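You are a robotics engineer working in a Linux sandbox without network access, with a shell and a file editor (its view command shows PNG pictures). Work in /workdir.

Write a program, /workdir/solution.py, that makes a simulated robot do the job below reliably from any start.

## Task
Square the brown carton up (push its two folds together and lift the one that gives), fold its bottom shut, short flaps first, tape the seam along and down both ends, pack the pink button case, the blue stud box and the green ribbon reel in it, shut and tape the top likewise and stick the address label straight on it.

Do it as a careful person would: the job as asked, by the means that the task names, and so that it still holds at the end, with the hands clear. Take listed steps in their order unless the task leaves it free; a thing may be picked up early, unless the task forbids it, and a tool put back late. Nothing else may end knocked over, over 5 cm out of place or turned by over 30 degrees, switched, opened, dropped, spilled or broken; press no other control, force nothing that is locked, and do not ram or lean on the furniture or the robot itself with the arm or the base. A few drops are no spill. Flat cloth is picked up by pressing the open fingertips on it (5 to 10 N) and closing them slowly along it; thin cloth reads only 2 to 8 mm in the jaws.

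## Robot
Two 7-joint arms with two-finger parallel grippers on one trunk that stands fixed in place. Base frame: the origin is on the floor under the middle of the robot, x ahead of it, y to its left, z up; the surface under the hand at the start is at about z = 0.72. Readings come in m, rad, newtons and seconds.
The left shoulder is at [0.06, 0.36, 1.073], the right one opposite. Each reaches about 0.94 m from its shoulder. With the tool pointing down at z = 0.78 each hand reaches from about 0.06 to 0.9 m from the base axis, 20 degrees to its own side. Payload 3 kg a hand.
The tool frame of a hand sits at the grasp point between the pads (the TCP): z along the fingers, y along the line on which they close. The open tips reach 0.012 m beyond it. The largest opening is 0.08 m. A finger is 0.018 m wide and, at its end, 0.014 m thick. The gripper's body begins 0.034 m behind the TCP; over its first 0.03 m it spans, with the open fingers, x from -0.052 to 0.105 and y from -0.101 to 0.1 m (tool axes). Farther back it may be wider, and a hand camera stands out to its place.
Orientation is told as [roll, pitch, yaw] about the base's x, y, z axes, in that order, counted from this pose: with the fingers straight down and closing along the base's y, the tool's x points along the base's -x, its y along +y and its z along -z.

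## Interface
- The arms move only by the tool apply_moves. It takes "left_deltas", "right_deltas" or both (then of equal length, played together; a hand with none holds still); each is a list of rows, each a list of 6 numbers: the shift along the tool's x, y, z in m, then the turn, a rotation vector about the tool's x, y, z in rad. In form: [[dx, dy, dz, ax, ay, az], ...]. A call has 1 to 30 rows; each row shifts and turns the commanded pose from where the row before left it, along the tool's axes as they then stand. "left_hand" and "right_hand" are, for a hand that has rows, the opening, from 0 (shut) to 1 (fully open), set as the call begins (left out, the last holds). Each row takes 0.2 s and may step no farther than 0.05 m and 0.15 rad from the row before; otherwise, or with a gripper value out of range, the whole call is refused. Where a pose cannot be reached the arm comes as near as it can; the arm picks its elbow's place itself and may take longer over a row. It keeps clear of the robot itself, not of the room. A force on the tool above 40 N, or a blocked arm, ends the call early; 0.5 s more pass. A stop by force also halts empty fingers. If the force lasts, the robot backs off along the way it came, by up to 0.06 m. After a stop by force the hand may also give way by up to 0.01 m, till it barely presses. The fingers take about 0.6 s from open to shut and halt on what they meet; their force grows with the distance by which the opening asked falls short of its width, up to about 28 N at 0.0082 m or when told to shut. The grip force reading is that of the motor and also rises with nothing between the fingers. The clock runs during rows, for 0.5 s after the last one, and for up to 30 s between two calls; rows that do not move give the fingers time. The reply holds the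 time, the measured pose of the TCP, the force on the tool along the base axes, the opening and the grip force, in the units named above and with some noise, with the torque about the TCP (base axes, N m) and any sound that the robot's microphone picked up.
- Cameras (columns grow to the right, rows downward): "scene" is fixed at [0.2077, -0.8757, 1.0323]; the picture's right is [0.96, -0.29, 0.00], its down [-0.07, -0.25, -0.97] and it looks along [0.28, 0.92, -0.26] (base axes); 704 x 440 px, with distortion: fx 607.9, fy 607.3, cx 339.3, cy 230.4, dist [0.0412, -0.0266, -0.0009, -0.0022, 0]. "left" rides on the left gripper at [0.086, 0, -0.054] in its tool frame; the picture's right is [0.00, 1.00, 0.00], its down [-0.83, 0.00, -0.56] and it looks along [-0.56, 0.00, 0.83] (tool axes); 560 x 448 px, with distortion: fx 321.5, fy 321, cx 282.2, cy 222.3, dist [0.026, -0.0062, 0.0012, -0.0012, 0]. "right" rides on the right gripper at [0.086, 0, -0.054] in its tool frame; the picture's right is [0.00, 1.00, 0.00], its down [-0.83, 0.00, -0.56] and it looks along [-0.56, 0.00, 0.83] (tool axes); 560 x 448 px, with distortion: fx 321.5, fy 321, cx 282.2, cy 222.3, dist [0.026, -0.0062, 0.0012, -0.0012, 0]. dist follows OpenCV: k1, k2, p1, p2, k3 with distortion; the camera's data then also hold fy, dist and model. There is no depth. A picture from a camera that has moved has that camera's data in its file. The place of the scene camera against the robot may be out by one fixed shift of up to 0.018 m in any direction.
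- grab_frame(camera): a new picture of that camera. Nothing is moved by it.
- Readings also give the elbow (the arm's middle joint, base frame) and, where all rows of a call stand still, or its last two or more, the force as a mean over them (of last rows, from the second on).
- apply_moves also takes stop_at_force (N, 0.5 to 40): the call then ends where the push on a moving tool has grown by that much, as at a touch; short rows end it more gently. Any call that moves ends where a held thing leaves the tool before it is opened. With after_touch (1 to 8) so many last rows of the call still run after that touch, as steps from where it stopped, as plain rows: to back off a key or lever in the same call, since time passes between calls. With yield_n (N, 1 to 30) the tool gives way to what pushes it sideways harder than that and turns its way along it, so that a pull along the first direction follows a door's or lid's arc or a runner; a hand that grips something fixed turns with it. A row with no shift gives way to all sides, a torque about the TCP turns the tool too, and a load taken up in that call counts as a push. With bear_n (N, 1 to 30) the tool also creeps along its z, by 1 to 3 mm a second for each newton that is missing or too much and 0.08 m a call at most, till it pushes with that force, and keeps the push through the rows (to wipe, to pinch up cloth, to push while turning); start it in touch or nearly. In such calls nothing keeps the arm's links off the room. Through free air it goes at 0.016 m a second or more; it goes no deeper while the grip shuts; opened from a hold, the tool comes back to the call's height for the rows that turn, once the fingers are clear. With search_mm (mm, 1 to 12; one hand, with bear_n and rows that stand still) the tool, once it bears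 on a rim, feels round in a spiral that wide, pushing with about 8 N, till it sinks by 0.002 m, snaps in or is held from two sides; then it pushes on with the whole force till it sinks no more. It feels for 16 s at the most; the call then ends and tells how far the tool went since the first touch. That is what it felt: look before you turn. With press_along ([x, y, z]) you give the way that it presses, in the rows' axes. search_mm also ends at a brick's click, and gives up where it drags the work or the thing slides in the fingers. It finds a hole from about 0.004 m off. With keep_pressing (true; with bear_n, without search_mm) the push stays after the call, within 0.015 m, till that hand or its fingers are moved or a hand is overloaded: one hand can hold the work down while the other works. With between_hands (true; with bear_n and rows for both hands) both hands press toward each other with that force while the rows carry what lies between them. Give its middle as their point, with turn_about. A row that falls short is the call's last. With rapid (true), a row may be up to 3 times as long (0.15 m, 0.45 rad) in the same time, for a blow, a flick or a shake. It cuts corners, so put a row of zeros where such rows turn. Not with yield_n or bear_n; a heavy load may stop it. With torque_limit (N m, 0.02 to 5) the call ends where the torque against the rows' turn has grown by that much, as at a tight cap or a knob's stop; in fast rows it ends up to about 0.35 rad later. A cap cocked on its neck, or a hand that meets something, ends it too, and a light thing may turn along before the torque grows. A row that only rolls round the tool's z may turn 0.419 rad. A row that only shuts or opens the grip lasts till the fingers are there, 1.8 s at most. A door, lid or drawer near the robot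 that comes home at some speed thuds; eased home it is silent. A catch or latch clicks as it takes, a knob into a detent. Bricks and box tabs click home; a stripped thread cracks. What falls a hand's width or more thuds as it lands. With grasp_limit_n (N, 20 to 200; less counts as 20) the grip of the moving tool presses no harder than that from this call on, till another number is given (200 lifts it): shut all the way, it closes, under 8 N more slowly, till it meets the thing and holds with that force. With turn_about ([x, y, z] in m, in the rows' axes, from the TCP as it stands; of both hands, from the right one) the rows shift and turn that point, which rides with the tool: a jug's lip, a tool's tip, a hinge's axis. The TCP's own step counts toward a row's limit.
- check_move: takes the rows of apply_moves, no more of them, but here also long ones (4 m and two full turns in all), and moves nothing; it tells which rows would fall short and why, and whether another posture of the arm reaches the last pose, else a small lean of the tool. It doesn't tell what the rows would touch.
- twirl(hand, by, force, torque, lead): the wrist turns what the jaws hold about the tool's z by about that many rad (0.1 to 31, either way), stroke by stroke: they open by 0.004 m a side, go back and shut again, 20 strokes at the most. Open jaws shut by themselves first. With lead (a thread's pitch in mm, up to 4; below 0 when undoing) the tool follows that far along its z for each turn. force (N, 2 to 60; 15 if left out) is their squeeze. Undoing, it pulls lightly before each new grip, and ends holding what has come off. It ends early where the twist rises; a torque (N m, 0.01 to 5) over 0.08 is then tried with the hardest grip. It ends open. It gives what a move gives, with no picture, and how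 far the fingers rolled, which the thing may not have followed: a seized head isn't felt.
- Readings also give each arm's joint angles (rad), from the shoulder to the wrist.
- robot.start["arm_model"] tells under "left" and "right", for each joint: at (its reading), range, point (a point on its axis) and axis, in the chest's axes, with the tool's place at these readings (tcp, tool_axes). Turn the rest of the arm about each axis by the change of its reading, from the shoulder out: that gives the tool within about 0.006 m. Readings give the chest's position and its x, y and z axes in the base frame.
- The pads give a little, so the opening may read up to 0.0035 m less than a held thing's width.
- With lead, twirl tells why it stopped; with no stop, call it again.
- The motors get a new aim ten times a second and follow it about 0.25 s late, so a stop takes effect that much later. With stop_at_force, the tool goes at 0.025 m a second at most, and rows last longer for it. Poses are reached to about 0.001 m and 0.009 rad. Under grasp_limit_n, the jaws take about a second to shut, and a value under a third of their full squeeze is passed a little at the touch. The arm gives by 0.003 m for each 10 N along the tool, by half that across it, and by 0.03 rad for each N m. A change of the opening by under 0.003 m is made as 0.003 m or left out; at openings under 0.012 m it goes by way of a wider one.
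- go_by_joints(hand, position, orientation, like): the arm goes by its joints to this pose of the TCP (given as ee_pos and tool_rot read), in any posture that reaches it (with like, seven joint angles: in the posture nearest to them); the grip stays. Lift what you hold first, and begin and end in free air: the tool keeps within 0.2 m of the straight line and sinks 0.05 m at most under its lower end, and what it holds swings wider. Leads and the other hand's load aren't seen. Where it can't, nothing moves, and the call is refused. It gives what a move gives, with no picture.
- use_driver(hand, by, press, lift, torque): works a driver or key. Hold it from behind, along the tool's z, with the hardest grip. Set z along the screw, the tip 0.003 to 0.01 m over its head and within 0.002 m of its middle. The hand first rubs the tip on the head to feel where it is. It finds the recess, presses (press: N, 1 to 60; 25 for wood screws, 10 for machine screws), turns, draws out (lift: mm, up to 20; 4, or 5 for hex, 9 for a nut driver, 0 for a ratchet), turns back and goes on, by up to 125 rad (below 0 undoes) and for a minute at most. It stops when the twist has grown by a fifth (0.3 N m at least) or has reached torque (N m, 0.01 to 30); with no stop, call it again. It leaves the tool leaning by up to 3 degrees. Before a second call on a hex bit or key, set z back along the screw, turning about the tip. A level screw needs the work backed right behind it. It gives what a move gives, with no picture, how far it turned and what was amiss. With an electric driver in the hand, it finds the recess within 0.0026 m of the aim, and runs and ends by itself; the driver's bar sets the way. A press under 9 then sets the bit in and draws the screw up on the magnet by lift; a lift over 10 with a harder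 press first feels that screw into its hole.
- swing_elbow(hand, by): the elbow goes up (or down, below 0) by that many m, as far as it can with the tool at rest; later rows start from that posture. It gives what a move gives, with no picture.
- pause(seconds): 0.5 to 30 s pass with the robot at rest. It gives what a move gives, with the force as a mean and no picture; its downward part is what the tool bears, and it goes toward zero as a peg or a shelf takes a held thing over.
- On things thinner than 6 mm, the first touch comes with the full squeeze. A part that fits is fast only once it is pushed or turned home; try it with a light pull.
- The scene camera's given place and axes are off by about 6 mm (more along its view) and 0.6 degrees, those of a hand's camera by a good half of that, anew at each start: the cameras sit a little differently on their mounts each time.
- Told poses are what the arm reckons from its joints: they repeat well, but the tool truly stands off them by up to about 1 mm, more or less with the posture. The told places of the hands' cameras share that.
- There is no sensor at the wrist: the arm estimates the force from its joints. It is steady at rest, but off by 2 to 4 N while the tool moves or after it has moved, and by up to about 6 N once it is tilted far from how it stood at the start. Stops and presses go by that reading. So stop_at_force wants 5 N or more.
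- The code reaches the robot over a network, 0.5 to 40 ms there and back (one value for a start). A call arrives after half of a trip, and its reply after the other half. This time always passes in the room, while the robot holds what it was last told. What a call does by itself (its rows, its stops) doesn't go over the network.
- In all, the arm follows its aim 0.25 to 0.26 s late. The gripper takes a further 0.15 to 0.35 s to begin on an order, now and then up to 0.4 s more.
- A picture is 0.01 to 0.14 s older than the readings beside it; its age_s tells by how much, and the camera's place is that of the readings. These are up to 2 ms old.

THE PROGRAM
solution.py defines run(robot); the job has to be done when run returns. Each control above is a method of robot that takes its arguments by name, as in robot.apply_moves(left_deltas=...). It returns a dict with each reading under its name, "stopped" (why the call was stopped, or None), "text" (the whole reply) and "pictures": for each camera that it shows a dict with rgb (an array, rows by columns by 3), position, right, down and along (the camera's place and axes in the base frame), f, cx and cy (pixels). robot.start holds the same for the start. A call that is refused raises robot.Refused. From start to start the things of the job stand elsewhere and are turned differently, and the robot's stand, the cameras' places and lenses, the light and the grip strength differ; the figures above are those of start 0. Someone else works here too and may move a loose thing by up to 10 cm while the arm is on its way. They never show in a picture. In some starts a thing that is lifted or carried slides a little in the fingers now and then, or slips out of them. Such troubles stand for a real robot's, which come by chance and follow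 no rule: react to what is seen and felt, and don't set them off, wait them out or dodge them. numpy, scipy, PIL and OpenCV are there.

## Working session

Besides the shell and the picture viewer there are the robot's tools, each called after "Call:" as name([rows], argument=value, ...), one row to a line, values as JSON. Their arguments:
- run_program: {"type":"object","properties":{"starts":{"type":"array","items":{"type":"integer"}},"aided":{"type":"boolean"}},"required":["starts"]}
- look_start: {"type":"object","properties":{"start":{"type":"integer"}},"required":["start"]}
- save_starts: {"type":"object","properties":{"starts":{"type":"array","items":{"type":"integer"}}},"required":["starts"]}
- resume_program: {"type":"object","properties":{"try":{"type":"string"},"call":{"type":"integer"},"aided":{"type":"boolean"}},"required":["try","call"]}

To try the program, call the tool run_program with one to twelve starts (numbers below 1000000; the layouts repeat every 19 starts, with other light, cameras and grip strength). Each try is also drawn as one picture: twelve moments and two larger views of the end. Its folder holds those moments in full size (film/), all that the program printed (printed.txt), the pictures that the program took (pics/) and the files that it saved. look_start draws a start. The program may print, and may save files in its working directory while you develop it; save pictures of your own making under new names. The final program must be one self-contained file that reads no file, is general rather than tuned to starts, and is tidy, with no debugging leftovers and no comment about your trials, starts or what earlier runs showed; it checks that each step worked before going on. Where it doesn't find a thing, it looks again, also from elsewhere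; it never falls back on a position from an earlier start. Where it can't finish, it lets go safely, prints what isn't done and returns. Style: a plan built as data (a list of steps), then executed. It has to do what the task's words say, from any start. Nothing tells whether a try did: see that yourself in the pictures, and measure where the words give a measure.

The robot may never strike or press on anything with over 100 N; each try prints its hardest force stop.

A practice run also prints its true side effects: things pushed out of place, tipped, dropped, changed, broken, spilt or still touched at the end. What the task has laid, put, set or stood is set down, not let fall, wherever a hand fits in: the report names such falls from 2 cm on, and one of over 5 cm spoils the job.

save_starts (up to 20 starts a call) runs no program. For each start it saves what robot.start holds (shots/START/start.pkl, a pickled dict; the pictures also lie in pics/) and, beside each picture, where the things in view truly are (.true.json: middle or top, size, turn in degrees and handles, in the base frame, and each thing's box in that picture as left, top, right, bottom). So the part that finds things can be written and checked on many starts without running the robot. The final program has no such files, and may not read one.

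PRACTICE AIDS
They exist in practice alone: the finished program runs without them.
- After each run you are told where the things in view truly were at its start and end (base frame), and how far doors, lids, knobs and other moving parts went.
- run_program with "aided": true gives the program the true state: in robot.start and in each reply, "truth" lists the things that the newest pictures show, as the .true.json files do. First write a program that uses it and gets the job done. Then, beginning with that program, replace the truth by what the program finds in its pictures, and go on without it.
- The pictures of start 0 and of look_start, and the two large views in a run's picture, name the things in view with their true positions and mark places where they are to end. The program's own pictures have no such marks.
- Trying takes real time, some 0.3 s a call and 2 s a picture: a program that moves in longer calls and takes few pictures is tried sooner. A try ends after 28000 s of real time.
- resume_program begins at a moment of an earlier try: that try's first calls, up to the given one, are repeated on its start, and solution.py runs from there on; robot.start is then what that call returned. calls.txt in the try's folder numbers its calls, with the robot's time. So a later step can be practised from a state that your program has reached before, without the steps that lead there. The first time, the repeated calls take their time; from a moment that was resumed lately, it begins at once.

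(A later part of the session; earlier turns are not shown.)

Call:
run_program(starts=[59,55,78,74,57,58,61,63,65,66,69,70])

```text
start 59: the program ran to its end; ended at 1291 s after 650 calls; force stops 0; side effects: none; picture: runs/111_start59/film.png
truly, at the start (base frame, m): pink button case middle [0.354, 0.129, 0.735], turned -8.0 degrees; brown carton inside top [0.377, -0.115, 0.793], turned -93.0 degrees; blue stud box middle [0.46, 0.068, 0.736], turned -85.0 degrees; green ribbon reel middle [0.58, -0.076, 0.734], turned 78.0 degrees; address label middle [0.551, 0.105, 0.795], turned -94.0 degrees; label feeder middle [0.577, 0.103, 0.757], turned -94.0 degrees; brown carton back top flap middle [0.496, -0.261, 0.731], turned to 0.0 degrees (shut 90.0, open 0.0); brown carton right top flap middle [0.49, -0.296, 0.724], turned to -0.0 degrees (shut 90.0, open 0.0); leaflet middle [0.73, -0.221, 0.853], turned -90.0 degrees; brown carton back wall middle [0.412, -0.257, 0.731], turned to 178.0 degrees (shut 90.0, open 0.0); brown carton right wall middle [0.41, -0.292, 0.724], turned to 2.0 degrees (shut 90.0, open 0.0); brown carton front top flap middle [0.503, -0.121, 0.722], turned to 0.0 degrees (shut 90.0, open 0.0); brown carton left top flap middle [0.501, -0.086, 0.728], turned to 0.0 degrees (shut 90.0, open 0.0); brown carton back bottom flap middle [0.328, -0.252, 0.731], turned to 0.0 degrees (shut 90.0, open 0.0); brown carton left wall middle [0.421, -0.082, 0.728], turned to 2.0 degrees (shut 90.0, open 0.0); red tape gun middle [0.437, -0.456, 0.749], turned 14.0 degrees
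truly, at the end (base frame, m): brown carton middle [0.463, -0.202, 0.77], turned -101.0 degrees; address label middle [0.369, -0.179, 0.82], turned 169.0 degrees; brown carton right top flap middle [0.378, -0.258, 0.814], turned to 89.9 degrees (shut 90.0, open 0.0); red tape gun middle [0.438, -0.458, 0.749], turned 14.0 degrees; brown carton right wall middle [0.371, -0.293, 0.77], turned to 89.3 degrees (shut 90.0, open 0.0); brown carton front top flap middle [0.428, -0.195, 0.818], turned to 90.3 degrees (shut 90.0, open 0.0); brown carton back top flap middle [0.357, -0.182, 0.818], turned to 90.2 degrees (shut 90.0, open 0.0); blue thread cone middle [0.502, -0.66, 0.774], turned -90.0 degrees
truly, parts that move: brown carton back top flap turns from 90 (shut) to 0 (open) degrees: 0 at the start, -102.3 to 90.3 on the way, 90.2 at the end; brown carton right top flap turns from 90 (shut) to 0 (open) degrees: -0 at the start, -0 to 139.5 on the way, 89.9 at the end; brown carton back wall turns from 90 (shut) to 0 (open) degrees: 178 at the start, 45.1 to 178 on the way, 90.7 at the end; brown carton right wall turns from 90 (shut) to 0 (open) degrees: 2 at the start, 2 to 134.9 on the way, 89.3 at the end; brown carton front top flap turns from 90 (shut) to 0 (open) degrees: 0 at the start, -102.3 to 90.3 on the way, 90.3 at the end; brown carton left top flap turns from 90 (shut) to 0 (open) degrees: 0 at the start, 0 to 142 on the way, 89.9 at the end; brown carton back bottom flap turns from 90 (shut) to 0 (open) degrees: 0 at the start, 0 to 90.8 on the way, 90 at the end; brown carton left wall turns from 90 (shut) to 0 (open) degrees: 2 at the start, 2 to 134.9 on the way, 89.3 at the end
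The carton is packed, taped and labelled.

start 55: the program ran to its end; ended at 1335 s after 675 calls; force stops 0; side effects: none; picture: runs/111_start55/film.png
truly, at the start (base frame, m): pink button case middle [0.304, 0.114, 0.735], turned 92.0 degrees; brown carton inside top [0.325, -0.145, 0.793], turned -75.0 degrees; blue stud box middle [0.42, 0.055, 0.736], turned 4.0 degrees; green ribbon reel middle [0.578, -0.127, 0.734], turned -79.0 degrees; address label middle [0.602, 0.091, 0.795], turned -70.0 degrees; label feeder middle [0.626, 0.1, 0.757], turned -70.0 degrees; brown carton back top flap middle [0.483, -0.246, 0.731], turned to 0.0 degrees (shut 90.0, open 0.0); brown carton back wall middle [0.402, -0.268, 0.731], turned to 178.0 degrees (shut 90.0, open 0.0); brown carton right top flap middle [0.489, -0.281, 0.724], turned to -0.0 degrees (shut 90.0, open 0.0); brown carton right wall middle [0.412, -0.303, 0.724], turned to 2.0 degrees (shut 90.0, open 0.0); brown carton back bottom flap middle [0.321, -0.291, 0.731], turned to 0.0 degrees (shut 90.0, open 0.0); red tape gun middle [0.435, -0.452, 0.749], turned 11.0 degrees; brown carton right bottom flap middle [0.334, -0.323, 0.724], turned to -0.0 degrees (shut 90.0, open 0.0); brown carton front top flap middle [0.446, -0.111, 0.722], turned to 0.0 degrees (shut 90.0, open 0.0); leaflet middle [0.743, -0.21, 0.853], turned -90.0 degrees; brown carton left top flap middle [0.433, -0.078, 0.728], turned to 0.0 degrees (shut 90.0, open 0.0)
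truly, at the end (base frame, m): brown carton middle [0.449, -0.158, 0.77], turned -100.0 degrees; address label middle [0.352, -0.14, 0.82], turned 170.0 degrees; red tape gun middle [0.436, -0.453, 0.749], turned 12.0 degrees; brown carton right top flap middle [0.365, -0.215, 0.814], turned to 89.9 degrees (shut 90.0, open 0.0); brown carton right wall middle [0.359, -0.25, 0.77], turned to 89.4 degrees (shut 90.0, open 0.0); brown carton front top flap middle [0.414, -0.151, 0.818], turned to 90.3 degrees (shut 90.0, open 0.0); brown carton back top flap middle [0.342, -0.139, 0.818], turned to 90.2 degrees (shut 90.0, open 0.0); blue thread cone middle [0.502, -0.66, 0.774], turned -90.0 degrees
truly, parts that move: brown carton back top flap turns from 90 (shut) to 0 (open) degrees: 0 at the start, -102.5 to 90.3 on the way, 90.2 at the end; brown carton back wall turns from 90 (shut) to 0 (open) degrees: 178 at the start, 45 to 178 on the way, 90.6 at the end; brown carton right top flap turns from 90 (shut) to 0 (open) degrees: -0 at the start, -0 to 139.5 on the way, 89.9 at the end; brown carton right wall turns from 90 (shut) to 0 (open) degrees: 2 at the start, 2 to 135 on the way, 89.4 at the end; brown carton back bottom flap turns from 90 (shut) to 0 (open) degrees: 0 at the start, 0 to 90.8 on the way, 90 at the end; brown carton right bottom flap turns from 90 (shut) to 0 (open) degrees: -0 at the start, -0 to 162.9 on the way, 89.7 at the end; brown carton front top flap turns from 90 (shut) to 0 (open) degrees: 0 at the start, -103 to 90.3 on the way, 90.3 at the end; brown carton left top flap turns from 90 (shut) to 0 (open) degrees: 0 at the start, 0 to 142 on the way, 89.9 at the end
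The carton is packed, taped and labelled.

start 78: the program ran to its end; ended at 1305 s after 665 calls; force stops 0; side effects: none; picture: runs/111_start78/film.png
truly, at the start (base frame, m): pink button case middle [0.354, 0.129, 0.735], turned -8.0 degrees; brown carton inside top [0.377, -0.115, 0.793], turned -93.0 degrees; blue stud box middle [0.46, 0.068, 0.736], turned -85.0 degrees; green ribbon reel middle [0.58, -0.077, 0.734], turned 78.0 degrees; address label middle [0.551, 0.104, 0.795], turned -94.0 degrees; leaflet middle [0.73, -0.221, 0.853], turned -90.0 degrees; label feeder middle [0.577, 0.102, 0.757], turned -94.0 degrees; brown carton back top flap middle [0.496, -0.261, 0.731], turned to 0.0 degrees (shut 90.0, open 0.0); brown carton right top flap middle [0.49, -0.296, 0.724], turned to -0.0 degrees (shut 90.0, open 0.0); red tape gun middle [0.437, -0.456, 0.749], turned 14.0 degrees; brown carton back wall middle [0.412, -0.257, 0.731], turned to 178.0 degrees (shut 90.0, open 0.0); brown carton right wall middle [0.41, -0.292, 0.724], turned to 2.0 degrees (shut 90.0, open 0.0); brown carton front top flap middle [0.503, -0.121, 0.722], turned to 0.0 degrees (shut 90.0, open 0.0); brown carton left top flap middle [0.501, -0.086, 0.728], turned to 0.0 degrees (shut 90.0, open 0.0); brown carton right bottom flap middle [0.33, -0.288, 0.724], turned to -0.0 degrees (shut 90.0, open 0.0); brown carton back bottom flap middle [0.328, -0.252, 0.731], turned to 0.0 degrees (shut 90.0, open 0.0)
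truly, at the end (base frame, m): brown carton middle [0.465, -0.208, 0.77], turned -101.0 degrees; address label middle [0.368, -0.189, 0.82], turned 169.0 degrees; brown carton right top flap middle [0.38, -0.265, 0.814], turned to 89.9 degrees (shut 90.0, open 0.0); red tape gun middle [0.437, -0.458, 0.749], turned 14.0 degrees; brown carton right wall middle [0.374, -0.3, 0.77], turned to 89.0 degrees (shut 90.0, open 0.0); brown carton front top flap middle [0.43, -0.201, 0.818], turned to 90.3 degrees (shut 90.0, open 0.0); brown carton back top flap middle [0.359, -0.189, 0.818], turned to 90.2 degrees (shut 90.0, open 0.0); blue thread cone middle [0.502, -0.66, 0.774], turned -90.0 degrees
truly, parts that move: brown carton back top flap turns from 90 (shut) to 0 (open) degrees: 0 at the start, -102.6 to 90.3 on the way, 90.2 at the end; brown carton right top flap turns from 90 (shut) to 0 (open) degrees: -0 at the start, -0 to 139.6 on the way, 89.9 at the end; brown carton back wall turns from 90 (shut) to 0 (open) degrees: 178 at the start, 45.3 to 178 on the way, 91 at the end; brown carton right wall turns from 90 (shut) to 0 (open) degrees: 2 at the start, 2 to 134.7 on the way, 89 at the end; brown carton front top flap turns from 90 (shut) to 0 (open) degrees: 0 at the start, -101.7 to 90.3 on the way, 90.3 at the end; brown carton left top flap turns from 90 (shut) to 0 (open) degrees: 0 at the start, 0 to 142.1 on the way, 89.9 at the end; brown carton right bottom flap turns from 90 (shut) to 0 (open) degrees: -0 at the start, -0 to 161.2 on the way, 89.7 at the end; brown carton back bottom flap turns from 90 (shut) to 0 (open) degrees: 0 at the start, 0 to 90.7 on the way, 90 at the end
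Could not take the tape gun: stopped in row 5 (right hand): the held thing left the tool; the commanded pose is now the measured one
The carton is packed, taped and labelled.

start 74: the program ran to its end; ended at 1419 s after 754 calls; force stops 1, the hardest at 40 N; side effects: tape gun is still touched; picture: runs/111_start74/film.png
truly, at the start (base frame, m): brown carton middle [0.365, -0.133, 0.722], turned -75.0 degrees; pink button case middle [0.304, 0.114, 0.735], turned 92.0 degrees; brown carton inside top [0.325, -0.145, 0.793], turned -75.0 degrees; blue stud box middle [0.42, 0.055, 0.736], turned 4.0 degrees; green ribbon reel middle [0.578, -0.126, 0.734], turned -79.0 degrees; address label middle [0.602, 0.091, 0.795], turned -70.0 degrees; brown carton back top flap middle [0.483, -0.246, 0.731], turned to 0.0 degrees (shut 90.0, open 0.0); brown carton back wall middle [0.402, -0.268, 0.731], turned to 178.0 degrees (shut 90.0, open 0.0); red tape gun middle [0.435, -0.452, 0.749], turned 11.0 degrees; leaflet middle [0.743, -0.21, 0.853], turned -90.0 degrees; label feeder middle [0.626, 0.1, 0.757], turned -70.0 degrees; brown carton back bottom flap middle [0.321, -0.291, 0.731], turned to 0.0 degrees (shut 90.0, open 0.0); brown carton front top flap middle [0.446, -0.111, 0.722], turned to 0.0 degrees (shut 90.0, open 0.0); brown carton left top flap middle [0.433, -0.078, 0.728], turned to 0.0 degrees (shut 90.0, open 0.0); brown carton left wall middle [0.356, -0.1, 0.728], turned to 2.0 degrees (shut 90.0, open 0.0); brown carton front bottom flap middle [0.284, -0.156, 0.722], turned to 0.0 degrees (shut 90.0, open 0.0)
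truly, at the end (base frame, m): brown carton middle [0.45, -0.192, 0.77], turned -98.0 degrees; pink button case middle [0.388, -0.125, 0.742], turned -100.0 degrees; blue stud box middle [0.374, -0.232, 0.743], turned -99.0 degrees; green ribbon reel middle [0.381, -0.18, 0.772], turned -86.0 degrees; address label middle [0.602, 0.091, 0.795], turned -70.0 degrees; red tape gun middle [0.47, -0.45, 1.119], turned 0.0 degrees; brown carton right top flap middle [0.368, -0.253, 0.816], turned to 87.2 degrees (shut 90.0, open 0.0); brown carton front top flap middle [0.424, -0.188, 0.842], turned to 48.1 degrees (shut 90.0, open 0.0); brown carton back top flap middle [0.334, -0.177, 0.842], turned to 48.0 degrees (shut 90.0, open 0.0); brown carton right wall middle [0.363, -0.288, 0.77], turned to 89.2 degrees (shut 90.0, open 0.0)
truly, parts that move: brown carton back top flap turns from 90 (shut) to 0 (open) degrees: 0 at the start, -102.5 to 89.8 on the way, 48 at the end; brown carton back wall turns from 90 (shut) to 0 (open) degrees: 178 at the start, 45.2 to 178 on the way, 90.8 at the end; brown carton back bottom flap turns from 90 (shut) to 0 (open) degrees: 0 at the start, 0 to 90.7 on the way, 90 at the end; brown carton front top flap turns from 90 (shut) to 0 (open) degrees: 0 at the start, -101.5 to 90 on the way, 48.1 at the end; brown carton left top flap turns from 90 (shut) to 0 (open) degrees: 0 at the start, 0 to 142.1 on the way, 87.2 at the end; brown carton left wall turns from 90 (shut) to 0 (open) degrees: 2 at the start, 2 to 134.8 on the way, 89.2 at the end; brown carton front bottom flap turns from 90 (shut) to 0 (open) degrees: 0 at the start, 0 to 90.6 on the way, 90 at the end; brown carton left bottom flap turns from 90 (shut) to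 0 (open) degrees: 0 at the start, 0 to 160.2 on the way, 89.7 at the end
Could not pack the green ribbon reel: stopped in row 7 (left hand): the held thing left the tool; the commanded pose is now the measured one
Could not pack the green ribbon reel: stopped (left hand): the force on the tool passed its limit at 40 N (the readings are from after the stop); the commanded pose is now the measured one
Could not take the tape gun: stopped in row 10 (right hand): the held thing left the tool; the commanded pose is now the measured one
Could not take the tape gun: the tape gun is not to be seen
Could not tape the top: the roller doesn't lay tape on the lid
Could not let go: there is no room for the hands
Could not take the tape gun: there is no room for the hands
Could not let go: there is no room for the hands
Could not take the tape gun: there is no room for the hands
Could not let go: there is no room for the hands
Not done: take the tape gun; tape the top; put the tape gun back; check the top tape; peel the label off; lay the label on the carton; press the label down

start 57: the program ran to its end; ended at 1241 s after 629 calls; force stops 0; side effects: none; picture: runs/111_start57/film.png
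truly, at the start (base frame, m): brown carton middle [0.427, -0.12, 0.722], turned -90.0 degrees; pink button case middle [0.303, 0.1, 0.735], turned 17.0 degrees; brown carton inside top [0.385, -0.12, 0.793], turned -90.0 degrees; blue stud box middle [0.452, 0.155, 0.736], turned -157.0 degrees; green ribbon reel middle [0.607, -0.04, 0.734], turned -70.0 degrees; address label middle [0.557, 0.095, 0.795], turned -90.0 degrees; brown carton back top flap middle [0.511, -0.26, 0.731], turned to 0.0 degrees (shut 90.0, open 0.0); leaflet middle [0.743, -0.21, 0.853], turned -90.0 degrees; label feeder middle [0.583, 0.095, 0.757], turned -90.0 degrees; brown carton back wall middle [0.427, -0.26, 0.731], turned to 178.0 degrees (shut 90.0, open 0.0); red tape gun middle [0.461, -0.476, 0.749], turned 10.0 degrees; brown carton front top flap middle [0.511, -0.12, 0.722], turned to 0.0 degrees (shut 90.0, open 0.0); brown carton left top flap middle [0.507, -0.085, 0.728], turned to 0.0 degrees (shut 90.0, open 0.0); brown carton back bottom flap middle [0.343, -0.26, 0.731], turned to 0.0 degrees (shut 90.0, open 0.0); brown carton left wall middle [0.427, -0.085, 0.728], turned to 2.0 degrees (shut 90.0, open 0.0); brown carton front bottom flap middle [0.343, -0.12, 0.722], turned to 0.0 degrees (shut 90.0, open 0.0)
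truly, at the end (base frame, m): brown carton middle [0.469, -0.261, 0.77], turned -111.0 degrees; address label middle [0.378, -0.228, 0.82], turned 159.0 degrees; brown carton right top flap middle [0.375, -0.302, 0.814], turned to 89.9 degrees (shut 90.0, open 0.0); brown carton front top flap middle [0.436, -0.248, 0.818], turned to 90.3 degrees (shut 90.0, open 0.0); brown carton right wall middle [0.362, -0.335, 0.77], turned to 89.0 degrees (shut 90.0, open 0.0); brown carton back top flap middle [0.368, -0.223, 0.818], turned to 90.2 degrees (shut 90.0, open 0.0); red tape gun middle [0.464, -0.478, 0.749], turned 11.0 degrees; brown carton left top flap middle [0.428, -0.169, 0.814], turned to 89.9 degrees (shut 90.0, open 0.0); brown carton back wall middle [0.334, -0.21, 0.77], turned to 91.0 degrees (shut 90.0, open 0.0); blue thread cone middle [0.502, -0.66, 0.774], turned -90.0 degrees
truly, parts that move: brown carton back top flap turns from 90 (shut) to 0 (open) degrees: 0 at the start, -102.7 to 90.3 on the way, 90.2 at the end; brown carton back wall turns from 90 (shut) to 0 (open) degrees: 178 at the start, 45.5 to 178 on the way, 91 at the end; brown carton front top flap turns from 90 (shut) to 0 (open) degrees: 0 at the start, -102.3 to 90.3 on the way, 90.3 at the end; brown carton left top flap turns from 90 (shut) to 0 (open) degrees: 0 at the start, 0 to 142 on the way, 89.9 at the end; brown carton back bottom flap turns from 90 (shut) to 0 (open) degrees: 0 at the start, 0 to 90.8 on the way, 90 at the end; brown carton left wall turns from 90 (shut) to 0 (open) degrees: 2 at the start, 2 to 134.5 on the way, 89 at the end; brown carton front bottom flap turns from 90 (shut) to 0 (open) degrees: 0 at the start, 0 to 90.6 on the way, 90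 at the end; brown carton left bottom flap turns from 90 (shut) to 0 (open) degrees: 0 at the start, 0 to 158.9 on the way, 89.7 at the end
The carton is packed, taped and labelled.

start 58: the program ran to its end; ended at 1264 s after 658 calls; force stops 0; side effects: none; picture: runs/111_start58/film.png
truly, at the start (base frame, m): brown carton middle [0.431, -0.106, 0.722], turned -76.0 degrees; pink button case middle [0.371, 0.165, 0.735], turned 65.0 degrees; brown carton inside top [0.39, -0.116, 0.793], turned -76.0 degrees; blue stud box middle [0.483, 0.107, 0.736], turned 115.0 degrees; green ribbon reel middle [0.608, -0.098, 0.734], turned -102.0 degrees; address label middle [0.631, 0.156, 0.795], turned -110.0 degrees; brown carton back wall middle [0.465, -0.242, 0.731], turned to 178.0 degrees (shut 90.0, open 0.0); brown carton back top flap middle [0.546, -0.221, 0.731], turned to 0.0 degrees (shut 90.0, open 0.0); label feeder middle [0.656, 0.147, 0.757], turned -110.0 degrees; brown carton back bottom flap middle [0.384, -0.262, 0.731], turned to 0.0 degrees (shut 90.0, open 0.0); red tape gun middle [0.504, -0.43, 0.749], turned 3.0 degrees; brown carton front top flap middle [0.512, -0.086, 0.722], turned to 0.0 degrees (shut 90.0, open 0.0); brown carton left wall middle [0.422, -0.072, 0.728], turned to 2.0 degrees (shut 90.0, open 0.0); brown carton front bottom flap middle [0.35, -0.126, 0.722], turned to 0.0 degrees (shut 90.0, open 0.0); brown carton left top flap middle [0.5, -0.053, 0.728], turned to 0.0 degrees (shut 90.0, open 0.0); brown carton left bottom flap middle [0.345, -0.091, 0.728], turned to 0.0 degrees (shut 90.0, open 0.0)
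truly, at the end (base frame, m): brown carton middle [0.495, -0.163, 0.77], turned -110.0 degrees; address label middle [0.406, -0.128, 0.82], turned 160.0 degrees; brown carton right top flap middle [0.403, -0.207, 0.814], turned to 89.9 degrees (shut 90.0, open 0.0); red tape gun middle [0.505, -0.431, 0.749], turned 4.0 degrees; brown carton right wall middle [0.391, -0.24, 0.77], turned to 89.2 degrees (shut 90.0, open 0.0); brown carton front top flap middle [0.461, -0.151, 0.818], turned to 90.3 degrees (shut 90.0, open 0.0); blue thread cone middle [0.552, -0.61, 0.774], turned -90.0 degrees; rubber pad middle [0.462, -0.572, 0.724], turned -90.0 degrees; brown carton back top flap middle [0.393, -0.128, 0.818], turned to 90.2 degrees (shut 90.0, open 0.0)
truly, parts that move: brown carton back wall turns from 90 (shut) to 0 (open) degrees: 178 at the start, 45 to 178 on the way, 90.8 at the end; brown carton back top flap turns from 90 (shut) to 0 (open) degrees: 0 at the start, -102.6 to 90.3 on the way, 90.2 at the end; brown carton back bottom flap turns from 90 (shut) to 0 (open) degrees: 0 at the start, 0 to 90.7 on the way, 90 at the end; brown carton front top flap turns from 90 (shut) to 0 (open) degrees: 0 at the start, -101.7 to 90.3 on the way, 90.3 at the end; brown carton left wall turns from 90 (shut) to 0 (open) degrees: 2 at the start, 2 to 135 on the way, 89.2 at the end; brown carton front bottom flap turns from 90 (shut) to 0 (open) degrees: 0 at the start, 0 to 90.6 on the way, 90 at the end; brown carton left top flap turns from 90 (shut) to 0 (open) degrees: 0 at the start, 0 to 142 on the way, 89.9 at the end; brown carton left bottom flap turns from 90 (shut) to 0 (open) degrees: 0 at the start, 0 to 159.7 on the way, 89.7 at the end
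Could not take the tape gun: stopped in row 4 (right hand): the held thing left the tool; the commanded pose is now the measured one
The carton is packed, taped and labelled.

start 61: the program ran to its end; ended at 1303 s after 683 calls; force stops 0; side effects: none; picture: runs/111_start61/film.png
truly, at the start (base frame, m): brown carton middle [0.477, -0.091, 0.722], turned -113.0 degrees; pink button case middle [0.377, 0.191, 0.735], turned -152.0 degrees; brown carton inside top [0.439, -0.074, 0.793], turned -113.0 degrees; blue stud box middle [0.482, 0.138, 0.736], turned 89.0 degrees; green ribbon reel middle [0.657, 0.01, 0.734], turned -70.0 degrees; address label middle [0.639, 0.155, 0.795], turned -91.0 degrees; leaflet middle [0.793, -0.16, 0.853], turned -90.0 degrees; brown carton left top flap middle [0.565, -0.09, 0.728], turned to 0.0 degrees (shut 90.0, open 0.0); brown carton front top flap middle [0.554, -0.123, 0.722], turned to 0.0 degrees (shut 90.0, open 0.0); brown carton back top flap middle [0.499, -0.252, 0.731], turned to 0.0 degrees (shut 90.0, open 0.0); label feeder middle [0.665, 0.155, 0.757], turned -91.0 degrees; brown carton left wall middle [0.491, -0.058, 0.728], turned to 2.0 degrees (shut 90.0, open 0.0); brown carton back wall middle [0.422, -0.219, 0.731], turned to 178.0 degrees (shut 90.0, open 0.0); brown carton left bottom flap middle [0.418, -0.027, 0.728], turned to 0.0 degrees (shut 90.0, open 0.0); red tape gun middle [0.505, -0.428, 0.749], turned 8.0 degrees; brown carton front bottom flap middle [0.4, -0.058, 0.722], turned to 0.0 degrees (shut 90.0, open 0.0)
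truly, at the end (base frame, m): brown carton middle [0.494, -0.153, 0.77], turned -111.0 degrees; address label middle [0.402, -0.118, 0.82], turned 159.0 degrees; brown carton right top flap middle [0.401, -0.195, 0.814], turned to 89.9 degrees (shut 90.0, open 0.0); red tape gun middle [0.507, -0.429, 0.749], turned 8.0 degrees; brown carton right wall middle [0.389, -0.228, 0.77], turned to 89.3 degrees (shut 90.0, open 0.0); blue thread cone middle [0.552, -0.61, 0.774], turned -90.0 degrees; brown carton front top flap middle [0.461, -0.141, 0.818], turned to 90.3 degrees (shut 90.0, open 0.0); rubber pad middle [0.462, -0.572, 0.724], turned -90.0 degrees
truly, parts that move: brown carton left top flap turns from 90 (shut) to 0 (open) degrees: 0 at the start, 0 to 142.1 on the way, 89.9 at the end; brown carton front top flap turns from 90 (shut) to 0 (open) degrees: 0 at the start, -101.5 to 90.3 on the way, 90.3 at the end; brown carton back top flap turns from 90 (shut) to 0 (open) degrees: 0 at the start, -102.1 to 90.3 on the way, 90.2 at the end; brown carton left wall turns from 90 (shut) to 0 (open) degrees: 2 at the start, 2 to 134.6 on the way, 89.3 at the end; brown carton back wall turns from 90 (shut) to 0 (open) degrees: 178 at the start, 45.4 to 178 on the way, 90.7 at the end; brown carton left bottom flap turns from 90 (shut) to 0 (open) degrees: 0 at the start, 0 to 161.7 on the way, 89.7 at the end; brown carton front bottom flap turns from 90 (shut) to 0 (open) degrees: 0 at the start, 0 to 90.7 on the way, 90 at the end; brown carton back bottom flap turns from 90 (shut) to 0 (open) degrees: 0 at the start, 0 to 90.7 on the way, 90 at the end
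Could not take the tape gun: stopped in row 4 (right hand): the held thing left the tool; the commanded pose is now the measured one
The carton is packed, taped and labelled.

start 63: the program ran to its end; ended at 1232 s after 637 calls; force stops 0; side effects: none; picture: runs/111_start63/film.png
truly, at the start (base frame, m): brown carton middle [0.436, -0.077, 0.722], turned -85.0 degrees; pink button case middle [0.322, 0.16, 0.735], turned 89.0 degrees; brown carton inside top [0.394, -0.08, 0.793], turned -85.0 degrees; blue stud box middle [0.411, 0.108, 0.736], turned -97.0 degrees; green ribbon reel middle [0.607, 0.01, 0.734], turned -70.0 degrees; address label middle [0.563, 0.157, 0.795], turned -103.0 degrees; label feeder middle [0.588, 0.151, 0.757], turned -103.0 degrees; brown carton back top flap middle [0.531, -0.209, 0.731], turned to 0.0 degrees (shut 90.0, open 0.0); leaflet middle [0.743, -0.16, 0.853], turned -90.0 degrees; brown carton back wall middle [0.447, -0.216, 0.731], turned to 178.0 degrees (shut 90.0, open 0.0); red tape gun middle [0.555, -0.458, 0.749], turned -2.0 degrees; brown carton left top flap middle [0.513, -0.035, 0.728], turned to 0.0 degrees (shut 90.0, open 0.0); brown carton back bottom flap middle [0.364, -0.223, 0.731], turned to 0.0 degrees (shut 90.0, open 0.0); brown carton left wall middle [0.433, -0.042, 0.728], turned to 2.0 degrees (shut 90.0, open 0.0); brown carton front top flap middle [0.52, -0.07, 0.722], turned to 0.0 degrees (shut 90.0, open 0.0); red thread cone middle [0.582, -0.568, 0.774], turned -90.0 degrees
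truly, at the end (base frame, m): brown carton middle [0.472, -0.165, 0.77], turned -111.0 degrees; address label middle [0.382, -0.131, 0.82], turned 159.0 degrees; brown carton right top flap middle [0.38, -0.206, 0.814], turned to 89.9 degrees (shut 90.0, open 0.0); blue thread cone middle [0.502, -0.61, 0.774], turned -90.0 degrees; brown carton right wall middle [0.367, -0.24, 0.77], turned to 89.8 degrees (shut 90.0, open 0.0); red tape gun middle [0.555, -0.459, 0.749], turned -2.0 degrees; brown carton front top flap middle [0.439, -0.152, 0.818], turned to 90.3 degrees (shut 90.0, open 0.0); red thread cone middle [0.582, -0.568, 0.774], turned -90.0 degrees; rubber pad middle [0.412, -0.572, 0.724], turned -90.0 degrees
truly, parts that move: brown carton back top flap turns from 90 (shut) to 0 (open) degrees: 0 at the start, -102.1 to 90.3 on the way, 90.2 at the end; brown carton back wall turns from 90 (shut) to 0 (open) degrees: 178 at the start, 45.5 to 178 on the way, 90.2 at the end; brown carton left top flap turns from 90 (shut) to 0 (open) degrees: 0 at the start, 0 to 142 on the way, 89.9 at the end; brown carton back bottom flap turns from 90 (shut) to 0 (open) degrees: 0 at the start, 0 to 90.8 on the way, 90 at the end; brown carton left wall turns from 90 (shut) to 0 (open) degrees: 2 at the start, 2 to 134.5 on the way, 89.8 at the end; brown carton front top flap turns from 90 (shut) to 0 (open) degrees: 0 at the start, -101.9 to 90.3 on the way, 90.3 at the end; brown carton left bottom flap turns from 90 (shut) to 0 (open) degrees: 0 at the start, 0 to 160.5 on the way, 89.7 at the end; brown carton front bottom flap turns from 90 (shut) to 0 (open) degrees: 0 at the start, 0 to 90.8 on the way, 90 at the end
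The carton is packed, taped and labelled.

start 65: the program ran to its end; ended at 1347 s after 691 calls; force stops 0; side effects: none; picture: runs/111_start65/film.png
truly, at the start (base frame, m): pink button case middle [0.306, 0.15, 0.735], turned 86.0 degrees; brown carton inside top [0.321, -0.042, 0.793], turned -88.0 degrees; blue stud box middle [0.434, 0.137, 0.736], turned -11.0 degrees; green ribbon reel middle [0.577, -0.101, 0.734], turned -7.0 degrees; address label middle [0.553, 0.198, 0.795], turned -106.0 degrees; label feeder middle [0.578, 0.191, 0.757], turned -106.0 degrees; leaflet middle [0.743, -0.11, 0.853], turned -90.0 degrees; brown carton back top flap middle [0.452, -0.177, 0.731], turned to 0.0 degrees (shut 90.0, open 0.0); red tape gun middle [0.467, -0.401, 0.749], turned 3.0 degrees; brown carton back wall middle [0.368, -0.181, 0.731], turned to 178.0 degrees (shut 90.0, open 0.0); brown carton front top flap middle [0.447, -0.038, 0.722], turned to 0.0 degrees (shut 90.0, open 0.0); brown carton left top flap middle [0.441, -0.003, 0.728], turned to 0.0 degrees (shut 90.0, open 0.0); red thread cone middle [0.582, -0.518, 0.774], turned -90.0 degrees; brown carton left wall middle [0.362, -0.006, 0.728], turned to 2.0 degrees (shut 90.0, open 0.0); brown carton back bottom flap middle [0.285, -0.184, 0.731], turned to 0.0 degrees (shut 90.0, open 0.0)
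truly, at the end (base frame, m): brown carton middle [0.478, -0.117, 0.77], turned -115.0 degrees; address label middle [0.388, -0.077, 0.82], turned 155.0 degrees; red tape gun middle [0.468, -0.401, 0.749], turned 3.0 degrees; blue thread cone middle [0.502, -0.56, 0.774], turned -90.0 degrees; red thread cone middle [0.582, -0.518, 0.774], turned -90.0 degrees; rubber pad middle [0.412, -0.522, 0.724], turned -90.0 degrees; brown carton right top flap middle [0.382, -0.151, 0.814], turned to 89.9 degrees (shut 90.0, open 0.0); yellow thread cone middle [0.582, -0.603, 0.774], turned -90.0 degrees
truly, parts that move: brown carton back top flap turns from 90 (shut) to 0 (open) degrees: 0 at the start, -102.6 to 90.3 on the way, 90.2 at the end; brown carton back wall turns from 90 (shut) to 0 (open) degrees: 178 at the start, 45.9 to 178 on the way, 90.8 at the end; brown carton front top flap turns from 90 (shut) to 0 (open) degrees: 0 at the start, -102.5 to 90.3 on the way, 90.3 at the end; brown carton left top flap turns from 90 (shut) to 0 (open) degrees: 0 at the start, 0 to 142.1 on the way, 89.9 at the end; brown carton left wall turns from 90 (shut) to 0 (open) degrees: 2 at the start, 2 to 134.1 on the way, 89.2 at the end; brown carton back bottom flap turns from 90 (shut) to 0 (open) degrees: 0 at the start, 0 to 90.7 on the way, 90 at the end; brown carton left bottom flap turns from 90 (shut) to 0 (open) degrees: 0 at the start, 0 to 160.5 on the way, 89.7 at the end; brown carton front bottom flap turns from 90 (shut) to 0 (open) degrees: 0 at the start, 0 to 90.6 on the way, 90 at the end
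The carton is packed, taped and labelled.

start 66: the program ran to its end; ended at 1185 s after 609 calls; force stops 0; side effects: none; picture: runs/111_start66/film.png
truly, at the start (base frame, m): brown carton middle [0.486, -0.144, 0.722], turned -63.0 degrees; pink button case middle [0.441, 0.038, 0.735], turned 51.0 degrees; brown carton inside top [0.448, -0.163, 0.793], turned -63.0 degrees; blue stud box middle [0.583, 0.06, 0.736], turned 79.0 degrees; green ribbon reel middle [0.469, 0.142, 0.734], turned -72.0 degrees; address label middle [0.703, 0.104, 0.795], turned -90.0 degrees; brown carton back wall middle [0.549, -0.269, 0.731], turned to 178.0 degrees (shut 90.0, open 0.0); brown carton back bottom flap middle [0.474, -0.307, 0.731], turned to 0.0 degrees (shut 90.0, open 0.0); label feeder middle [0.729, 0.104, 0.757], turned -90.0 degrees; brown carton back top flap middle [0.624, -0.231, 0.731], turned to 0.0 degrees (shut 90.0, open 0.0); red tape gun middle [0.534, -0.49, 0.749], turned 9.0 degrees; brown carton front bottom flap middle [0.411, -0.182, 0.722], turned to 0.0 degrees (shut 90.0, open 0.0); leaflet middle [0.828, -0.256, 0.853], turned -94.0 degrees; brown carton left wall middle [0.47, -0.113, 0.728], turned to 2.0 degrees (shut 90.0, open 0.0); brown carton left bottom flap middle [0.399, -0.149, 0.728], turned to 0.0 degrees (shut 90.0, open 0.0); brown carton front top flap middle [0.561, -0.106, 0.722], turned to 0.0 degrees (shut 90.0, open 0.0)
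truly, at the end (base frame, m): brown carton middle [0.551, -0.192, 0.77], turned -127.0 degrees; address label middle [0.475, -0.134, 0.82], turned 143.0 degrees; brown carton right top flap middle [0.45, -0.205, 0.814], turned to 89.9 degrees (shut 90.0, open 0.0); red tape gun middle [0.537, -0.491, 0.749], turned 10.0 degrees; brown carton right wall middle [0.428, -0.234, 0.77], turned to 89.3 degrees (shut 90.0, open 0.0); brown carton front top flap middle [0.522, -0.17, 0.818], turned to 90.2 degrees (shut 90.0, open 0.0)
truly, parts that move: brown carton back wall turns from 90 (shut) to 0 (open) degrees: 178 at the start, 46.1 to 178 on the way, 90.7 at the end; brown carton back bottom flap turns from 90 (shut) to 0 (open) degrees: 0 at the start, 0 to 90.8 on the way, 90 at the end; brown carton back top flap turns from 90 (shut) to 0 (open) degrees: 0 at the start, -102.4 to 90.3 on the way, 90.2 at the end; brown carton front bottom flap turns from 90 (shut) to 0 (open) degrees: 0 at the start, 0 to 90.7 on the way, 90 at the end; brown carton left wall turns from 90 (shut) to 0 (open) degrees: 2 at the start, 2 to 133.9 on the way, 89.3 at the end; brown carton left bottom flap turns from 90 (shut) to 0 (open) degrees: 0 at the start, 0 to 160.9 on the way, 89.7 at the end; brown carton front top flap turns from 90 (shut) to 0 (open) degrees: 0 at the start, -102.3 to 90.3 on the way, 90.2 at the end; brown carton left top flap turns from 90 (shut) to 0 (open) degrees: 0 at the start, 0 to 142 on the way, 89.9 at the end
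The carton is packed, taped and labelled.

start 69: the program ran to its end; ended at 1281 s after 668 calls; force stops 0; side effects: none; picture: runs/111_start69/film.png
truly, at the start (base frame, m): brown carton middle [0.501, -0.203, 0.722], turned -77.0 degrees; pink button case middle [0.421, 0.045, 0.735], turned 63.0 degrees; brown carton inside top [0.46, -0.212, 0.793], turned -77.0 degrees; blue stud box middle [0.571, 0.022, 0.736], turned 23.0 degrees; green ribbon reel middle [0.675, -0.128, 0.734], turned -11.0 degrees; address label middle [0.696, 0.031, 0.795], turned -89.0 degrees; brown carton back bottom flap middle [0.45, -0.358, 0.731], turned to 0.0 degrees (shut 90.0, open 0.0); brown carton back wall middle [0.532, -0.339, 0.731], turned to 178.0 degrees (shut 90.0, open 0.0); label feeder middle [0.722, 0.031, 0.757], turned -89.0 degrees; brown carton front bottom flap middle [0.419, -0.221, 0.722], turned to 0.0 degrees (shut 90.0, open 0.0); brown carton back top flap middle [0.614, -0.321, 0.731], turned to 0.0 degrees (shut 90.0, open 0.0); brown carton left bottom flap middle [0.415, -0.186, 0.728], turned to 0.0 degrees (shut 90.0, open 0.0); brown carton left wall middle [0.493, -0.169, 0.728], turned to 2.0 degrees (shut 90.0, open 0.0); red tape gun middle [0.539, -0.528, 0.749], turned 5.0 degrees; brown carton front top flap middle [0.583, -0.184, 0.722], turned to 0.0 degrees (shut 90.0, open 0.0); brown carton left top flap middle [0.571, -0.151, 0.728], turned to 0.0 degrees (shut 90.0, open 0.0)
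truly, at the end (base frame, m): brown carton middle [0.54, -0.232, 0.77], turned -123.0 degrees; address label middle [0.459, -0.179, 0.82], turned 147.0 degrees; brown carton right top flap middle [0.441, -0.253, 0.814], turned to 89.9 degrees (shut 90.0, open 0.0); brown carton front top flap middle [0.51, -0.213, 0.818], turned to 90.3 degrees (shut 90.0, open 0.0); brown carton right wall middle [0.421, -0.283, 0.77], turned to 89.4 degrees (shut 90.0, open 0.0); brown carton back top flap middle [0.449, -0.174, 0.818], turned to 90.2 degrees (shut 90.0, open 0.0); red tape gun middle [0.538, -0.528, 0.749], turned 5.0 degrees
truly, parts that move: brown carton back bottom flap turns from 90 (shut) to 0 (open) degrees: 0 at the start, 0 to 90.7 on the way, 90 at the end; brown carton back wall turns from 90 (shut) to 0 (open) degrees: 178 at the start, 46.2 to 178 on the way, 90.6 at the end; brown carton front bottom flap turns from 90 (shut) to 0 (open) degrees: 0 at the start, 0 to 90.7 on the way, 90 at the end; brown carton back top flap turns from 90 (shut) to 0 (open) degrees: 0 at the start, -102.4 to 90.3 on the way, 90.2 at the end; brown carton left bottom flap turns from 90 (shut) to 0 (open) degrees: 0 at the start, 0 to 160.3 on the way, 89.7 at the end; brown carton left wall turns from 90 (shut) to 0 (open) degrees: 2 at the start, 2 to 133.8 on the way, 89.4 at the end; brown carton front top flap turns from 90 (shut) to 0 (open) degrees: 0 at the start, -101.8 to 90.3 on the way, 90.3 at the end; brown carton left top flap turns from 90 (shut) to 0 (open) degrees: 0 at the start, 0 to 142 on the way, 89.9 at the end
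The carton is packed, taped and labelled.

start 70: the program ran to its end; ended at 1338 s after 710 calls; force stops 0; side effects: none; picture: runs/111_start70/film.png
truly, at the start (base frame, m): brown carton middle [0.543, -0.217, 0.722], turned -67.0 degrees; pink button case middle [0.412, -0.007, 0.735], turned -36.0 degrees; brown carton inside top [0.504, -0.233, 0.793], turned -67.0 degrees; blue stud box middle [0.513, 0.033, 0.736], turned -110.0 degrees; green ribbon reel middle [0.687, -0.119, 0.734], turned -83.0 degrees; address label middle [0.649, 0.064, 0.795], turned -106.0 degrees; brown carton back bottom flap middle [0.521, -0.378, 0.731], turned to 0.0 degrees (shut 90.0, open 0.0); brown carton front bottom flap middle [0.466, -0.25, 0.722], turned to 0.0 degrees (shut 90.0, open 0.0); brown carton left bottom flap middle [0.456, -0.216, 0.728], turned to 0.0 degrees (shut 90.0, open 0.0); brown carton back wall middle [0.598, -0.345, 0.731], turned to 178.0 degrees (shut 90.0, open 0.0); brown carton left wall middle [0.529, -0.184, 0.728], turned to 2.0 degrees (shut 90.0, open 0.0); red tape gun middle [0.569, -0.53, 0.749], turned 9.0 degrees; brown carton back top flap middle [0.675, -0.313, 0.731], turned to 0.0 degrees (shut 90.0, open 0.0); brown carton front top flap middle [0.62, -0.184, 0.722], turned to 0.0 degrees (shut 90.0, open 0.0); brown carton left top flap middle [0.603, -0.153, 0.728], turned to 0.0 degrees (shut 90.0, open 0.0); label feeder middle [0.674, 0.057, 0.757], turned -106.0 degrees
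truly, at the end (base frame, m): brown carton middle [0.54, -0.239, 0.77], turned -130.0 degrees; address label middle [0.467, -0.176, 0.82], turned 141.0 degrees; brown carton right top flap middle [0.438, -0.249, 0.814], turned to 89.9 degrees (shut 90.0, open 0.0); brown carton front top flap middle [0.513, -0.217, 0.818], turned to 90.2 degrees (shut 90.0, open 0.0); brown carton right wall middle [0.416, -0.277, 0.77], turned to 88.9 degrees (shut 90.0, open 0.0); brown carton back top flap middle [0.455, -0.173, 0.818], turned to 90.2 degrees (shut 90.0, open 0.0); red tape gun middle [0.569, -0.53, 0.749], turned 9.0 degrees
truly, parts that move: brown carton back bottom flap turns from 90 (shut) to 0 (open) degrees: 0 at the start, 0 to 90.6 on the way, 90 at the end; brown carton front bottom flap turns from 90 (shut) to 0 (open) degrees: 0 at the start, 0 to 90.5 on the way, 90 at the end; brown carton left bottom flap turns from 90 (shut) to 0 (open) degrees: 0 at the start, 0 to 160.4 on the way, 89.7 at the end; brown carton back wall turns from 90 (shut) to 0 (open) degrees: 178 at the start, 45.6 to 178 on the way, 91.1 at the end; brown carton left wall turns from 90 (shut) to 0 (open) degrees: 2 at the start, 2 to 134.4 on the way, 88.9 at the end; brown carton back top flap turns from 90 (shut) to 0 (open) degrees: 0 at the start, -102.6 to 90.3 on the way, 90.2 at the end; brown carton front top flap turns from 90 (shut) to 0 (open) degrees: 0 at the start, -102.7 to 90.3 on the way, 90.2 at the end; brown carton left top flap turns from 90 (shut) to 0 (open) degrees: 0 at the start, 0 to 142 on the way, 89.9 at the end
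Could not tape the top: the roller doesn't lay tape on the lid
The carton is packed, taped and labelled.
```

```bash
cd /workdir; cat src/sum.sh; for s in 74; do cut -c1-200 runs/111_start$s/log.txt | awk '/^== 15/{f=1} f'; done
```

```text
# sum.sh [run] : short logs
cd /workdir/runs; n=${1:-$(ls | tail -1 | cut -c1-3)}
for d in ${n}_start${2:-*}; do echo "--- $d"; python3 - $d/log.txt <<'P'
import sys,re
head=None
for l in open(sys.argv[1]):
    l=l.rstrip()
    if l.startswith('== ') and not l.startswith('== end'): head=l.split('(')[0].strip()+' '+l.split(') ')[-1][:22]; continue
    if 'leaflet' in l or re.match(r'\s+\(\d+ ',l) or 'gun truth' in l or "['snap']" in l: continue
    m=re.match(r'\s+find \d+ (\w+) s([\d.]+)/\S+ off (\S+) (\S+) ?(\S*)',l)
    if m:
        big=max(abs(float(m[3])),abs(float(m[4])))>(30 if m[1] in('squared','stuck') else 12)
        weak=float(m[2])<0.19 and m[1] in ('flat','carton','squared','lying')
        if weak or (not big and 'ERR' not in l and 'NONE' not in l): continue
    if l.strip().startswith('tape') and min(map(float,l.split()[2:]))>0.9: continue
    if l.strip().startswith('inside') and 'None' not in l: continue
    if l.strip().startswith('places'): l=l.split('clutter')[0]
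    if l.strip().startswith('room') and int(l.split()[-1])>=8: continue
    print((head+' |' if head else '   ')+l[:130].replace('   ',' ')); head=None
P
done
== 15 @405 t=788 (1546s) pack the pink button case
   find 427 carton s0.31/1.42 off 0 1 0.1 -57 -59 1 -0 88  
   inside 427 0.053
== 16 @427 t=833 (1606s) pack the blue stud box
   confirm 433 blue s0.33/0.09 off 54 8 1.7   
   find 438 blue s0.48/0.19 off 52 7 0.2   
   find 462 carton s0.30/1.41 off 0 -1 -0.1 -57 -59 1 -0 88  
   inside 462 -0.047
== 17 @462 t=897 (1672s) pack the green ribbon reel
   room 466 12
   STOP 472 stopped in row 7 (left hand): the held thing left the tool; the commanded pose is now the measured one
Could not pack the green ribbon reel: stopped in row 7 (left hand): the held thing left the tool; the commanded pose is now the measured one
== 17 @474 t=920 (1698s) pack the green ribbon reel
   find 481 carton s0.31/1.45 off -0 0 -0.0 -58 -59 1 -0 88  
   inside 481 None
   find 486 green s0.49/0.07 off -0 -1   
   room 488 10
   STOP 497 stopped (left hand): the force on the tool passed its limit at 40 N (the readings are from after the stop); the commanded pose is now the measured one
Could not pack the green ribbon reel: stopped (left hand): the force on the tool passed its limit at 40 N (the readings are from after the stop); the commanded pose is now the measured one
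   find 502 carton s0.34/0.86 off -0 -1 0.0 -58 -56 1 0 88  
   room 506 10
== 17 @511 t=987 (1796s) pack the green ribbon reel
   find 518 carton s0.30/1.39 off -0 1 0.0 -58 -59 1 -0 88  
   inside 518 None
   find 524 green s0.48/0.07 off 1 -0   
   find 556 carton s0.30/1.41 off 1 -1 -0.1 -58 -59 1 -0 88  
   inside 556 0.001
== 18 @556 t=1071 (1902s) fold the short top flaps in
   find 570 carton s0.33/1.73 off -0 -0 0.0 -57 -59 86 84 88  
== 19 @570 t=1104 (1948s) fold the long top flaps down
   find 593 carton s0.24/0.87 off 5 1 -0.2 47 47 88 87 89  
== 20 @593 t=1154 (2016s) take the tape gun
   find 599 tape s0.46/0.30 off 1 1 -0.0   
   STOP 609 stopped in row 10 (right hand): the held thing left the tool; the commanded pose is now the measured one
Could not take the tape gun: stopped in row 10 (right hand): the held thing left the tool; the commanded pose is now the measured one
== 20 @609 t=1183 (2053s) take the tape gun
   find 620 carton s0.25/0.97 off -0 0 0.0 47 46 88 87 89  
   find 625 tape s0.17/0.06 off -4 -77 17.2  NONE 
   find 628 tape s0.15/0.09 off -5 -76 17.6  NONE 
   find 631 tape s0.15/0.12 off -4 -79 17.2  NONE 
   discover tape gun None 
Could not take the tape gun: the tape gun is not to be seen
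== 20 @657 t=1248 (2143s) take the tape gun
   find 662 carton s0.27/1.09 off 1 -0 -0.1 48 46 88 87 89  
   find 666 tape s0.19/0.07 off -4 -78 17.1   
   room 667 6
   confirm 669 tape s0.10/0.00 off -31 -86 -19.6  NONE 
   find 673 tape s0.19/0.08 off -17 -3 -0.3   
   room 674 6
   confirm 676 tape s0.09/-0.01 off 31 1 0.2  NONE 
   find 680 tape s0.18/0.07 off 1 0 -0.0   
   room 681 6
== 21 @687 t=1300 (2204s) tape the top
   find 695 held s0.49/0.16 off 14 -34 -9.0   
   DAB 717 0.123 -0.043 106.000 5 [] 22.2 0.022
   DAB 728 0.123 -0.014 106.000 5 [] 22.3 0.022
Could not tape the top: the roller doesn't lay tape on the lid
   find 740 carton s0.26/0.48 off -3 -3 -2.0 48 47 86 87 89  
   room 740 -9
Could not let go: there is no room for the hands
== 20 @740 t=1396 (2420s) take the tape gun
   room 740 -1000
Could not take the tape gun: there is no room for the hands
   find 745 carton s0.25/0.48 off 0 -0 -0.0 48 48 86 86 89  
   room 745 -9
Could not let go: there is no room for the hands
== 20 @745 t=1404 (2436s) take the tape gun
   room 745 -1000
Could not take the tape gun: there is no room for the hands
   find 750 carton s0.26/0.51 off 0 0 0.0 48 48 86 86 89  
   room 750 -9
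Could not let go: there is no room for the hands
Not done: take the tape gun; tape the top; put the tape gun back; check the top tape; peel the label off; lay the label on the carton; press the label down
== end @753 t=1419 (2467s) cpu 265 {'go_by_joints': 890, 'apply_moves': 764, 'grab_frame': 130, 'pause': 99}
```

```bash
cd /workdir; for d in runs/111_*; do echo "$(basename $d): $(grep -h 'felt\|ROLL\|DAB\|STOP\|   tape\|heard.*thud\|room ' $d/log.txt | sed 's/^ *//; s/.rip.,* *//g' | cut -c1-70 | tr '\n' ';')"; done
```

```text
111_start55: felt 1 -0.6;tape 310 1.00 1.00 1.00;room 473 11;felt 1 0.4;ROLL 578 [];tape 623 1.00 1.00 1.00;
111_start57: felt 1 0.5;tape 258 1.00 1.00 1.00;felt 1 0.2;ROLL 536 [];DAB 545 -0.123 -0.041 22.000 1 ['snap', ] 22.0 0.0227;tape 576 1.00 1.00 1.00;
111_start58: room 92 12;STOP 191 stopped in row 4 (right hand): the held thing left the tool; ;felt 1 0.2;tape 298 1.00 1.00 1.00;room 460 4;felt 2 2.0;ROLL 570 [];tape 610 1.00 1.00 1.00;
111_start59: room 41 10;room 80 12;felt 1 -0.4;tape 269 1.00 1.00 1.00;room 440 10;felt 1 0.1;ROLL 552 [];tape 594 1.00 1.00 1.00;
111_start61: room 40 6;room 49 6;room 95 12;felt 1 0.7;tape 271 1.00 1.00 1.00;STOP 531 stopped in row 4 (right hand): the held thing left the tool; ;felt 1 1.2;ROLL 590 [];tape 632 1.00 1.00 1.00;
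111_start63: room 57 8;room 171 7;felt 1 0.2;room 241 7;tape 260 1.00 1.00 1.00;room 499 5;felt 1 0.6;ROLL 546 [];room 567 7;tape 589 1.00 1.00 1.00;
111_start65: felt 1 -0.2;tape 301 1.00 1.00 1.00;felt 1 0.7;tape 641 1.00 1.00 1.00;
111_start66: felt 1 -0.8;tape 255 1.00 1.00 1.00;room 381 10;felt 1 -0.4;tape 559 1.00 1.00 1.00;
111_start69: felt 1 -0.7;tape 299 1.00 1.00 1.00;room 476 12;felt 1 1.0;ROLL 580 [];tape 620 1.00 1.00 1.00;
111_start70: felt 1 -1.9;tape 279 1.00 1.00 1.00;room 440 9;DAB 544 0.123 -0.014 106.000 1 ['snap', ] 26.0 0.022;felt 1 -1.0;tape 654 1.00 1.00 1.00;
111_start74: DAB 245 0.123 -0.043 106.000 2 [] 22.0 0.022;felt 1 -0.4;tape 300 1.00 1.00 1.00;room 466 12;STOP 472 stopped in row 7 (left hand): the held thing left the tool; t;room 488 10;STOP 497 stopped (left hand): the force on the tool passed its limit a;room 506 10;STOP 609 stopped in row 10 (right hand): the held thing left the tool;;room 667 6;room 674 6;room 681 6;DAB 717 0.123 -0.043 106.000 5 [] 22.2 0.022;DAB 728 0.123 -0.014 106.000 5 [] 22.3 0.022;room 740 -9;Could not let go: there is no room for the hands;room 740 -1000;Could not take the tape gun: there is no room for the hands;room 745 -9;Could not let go: there is no room for the hands;room 745 -1000;Could not take the tape gun: there is no room for the hands;room 750 -9;Could not let go: there is no room for the hands;
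111_start78: room 39 10;room 81 12;STOP 174 stopped in row 5 (right hand): the held thing left the tool; ;felt 1 1.8;tape 294 1.00 1.00 1.00;room 500 10;felt 1 0.8;ROLL 565 [];tape 607 1.00 1.00 1.00;
```

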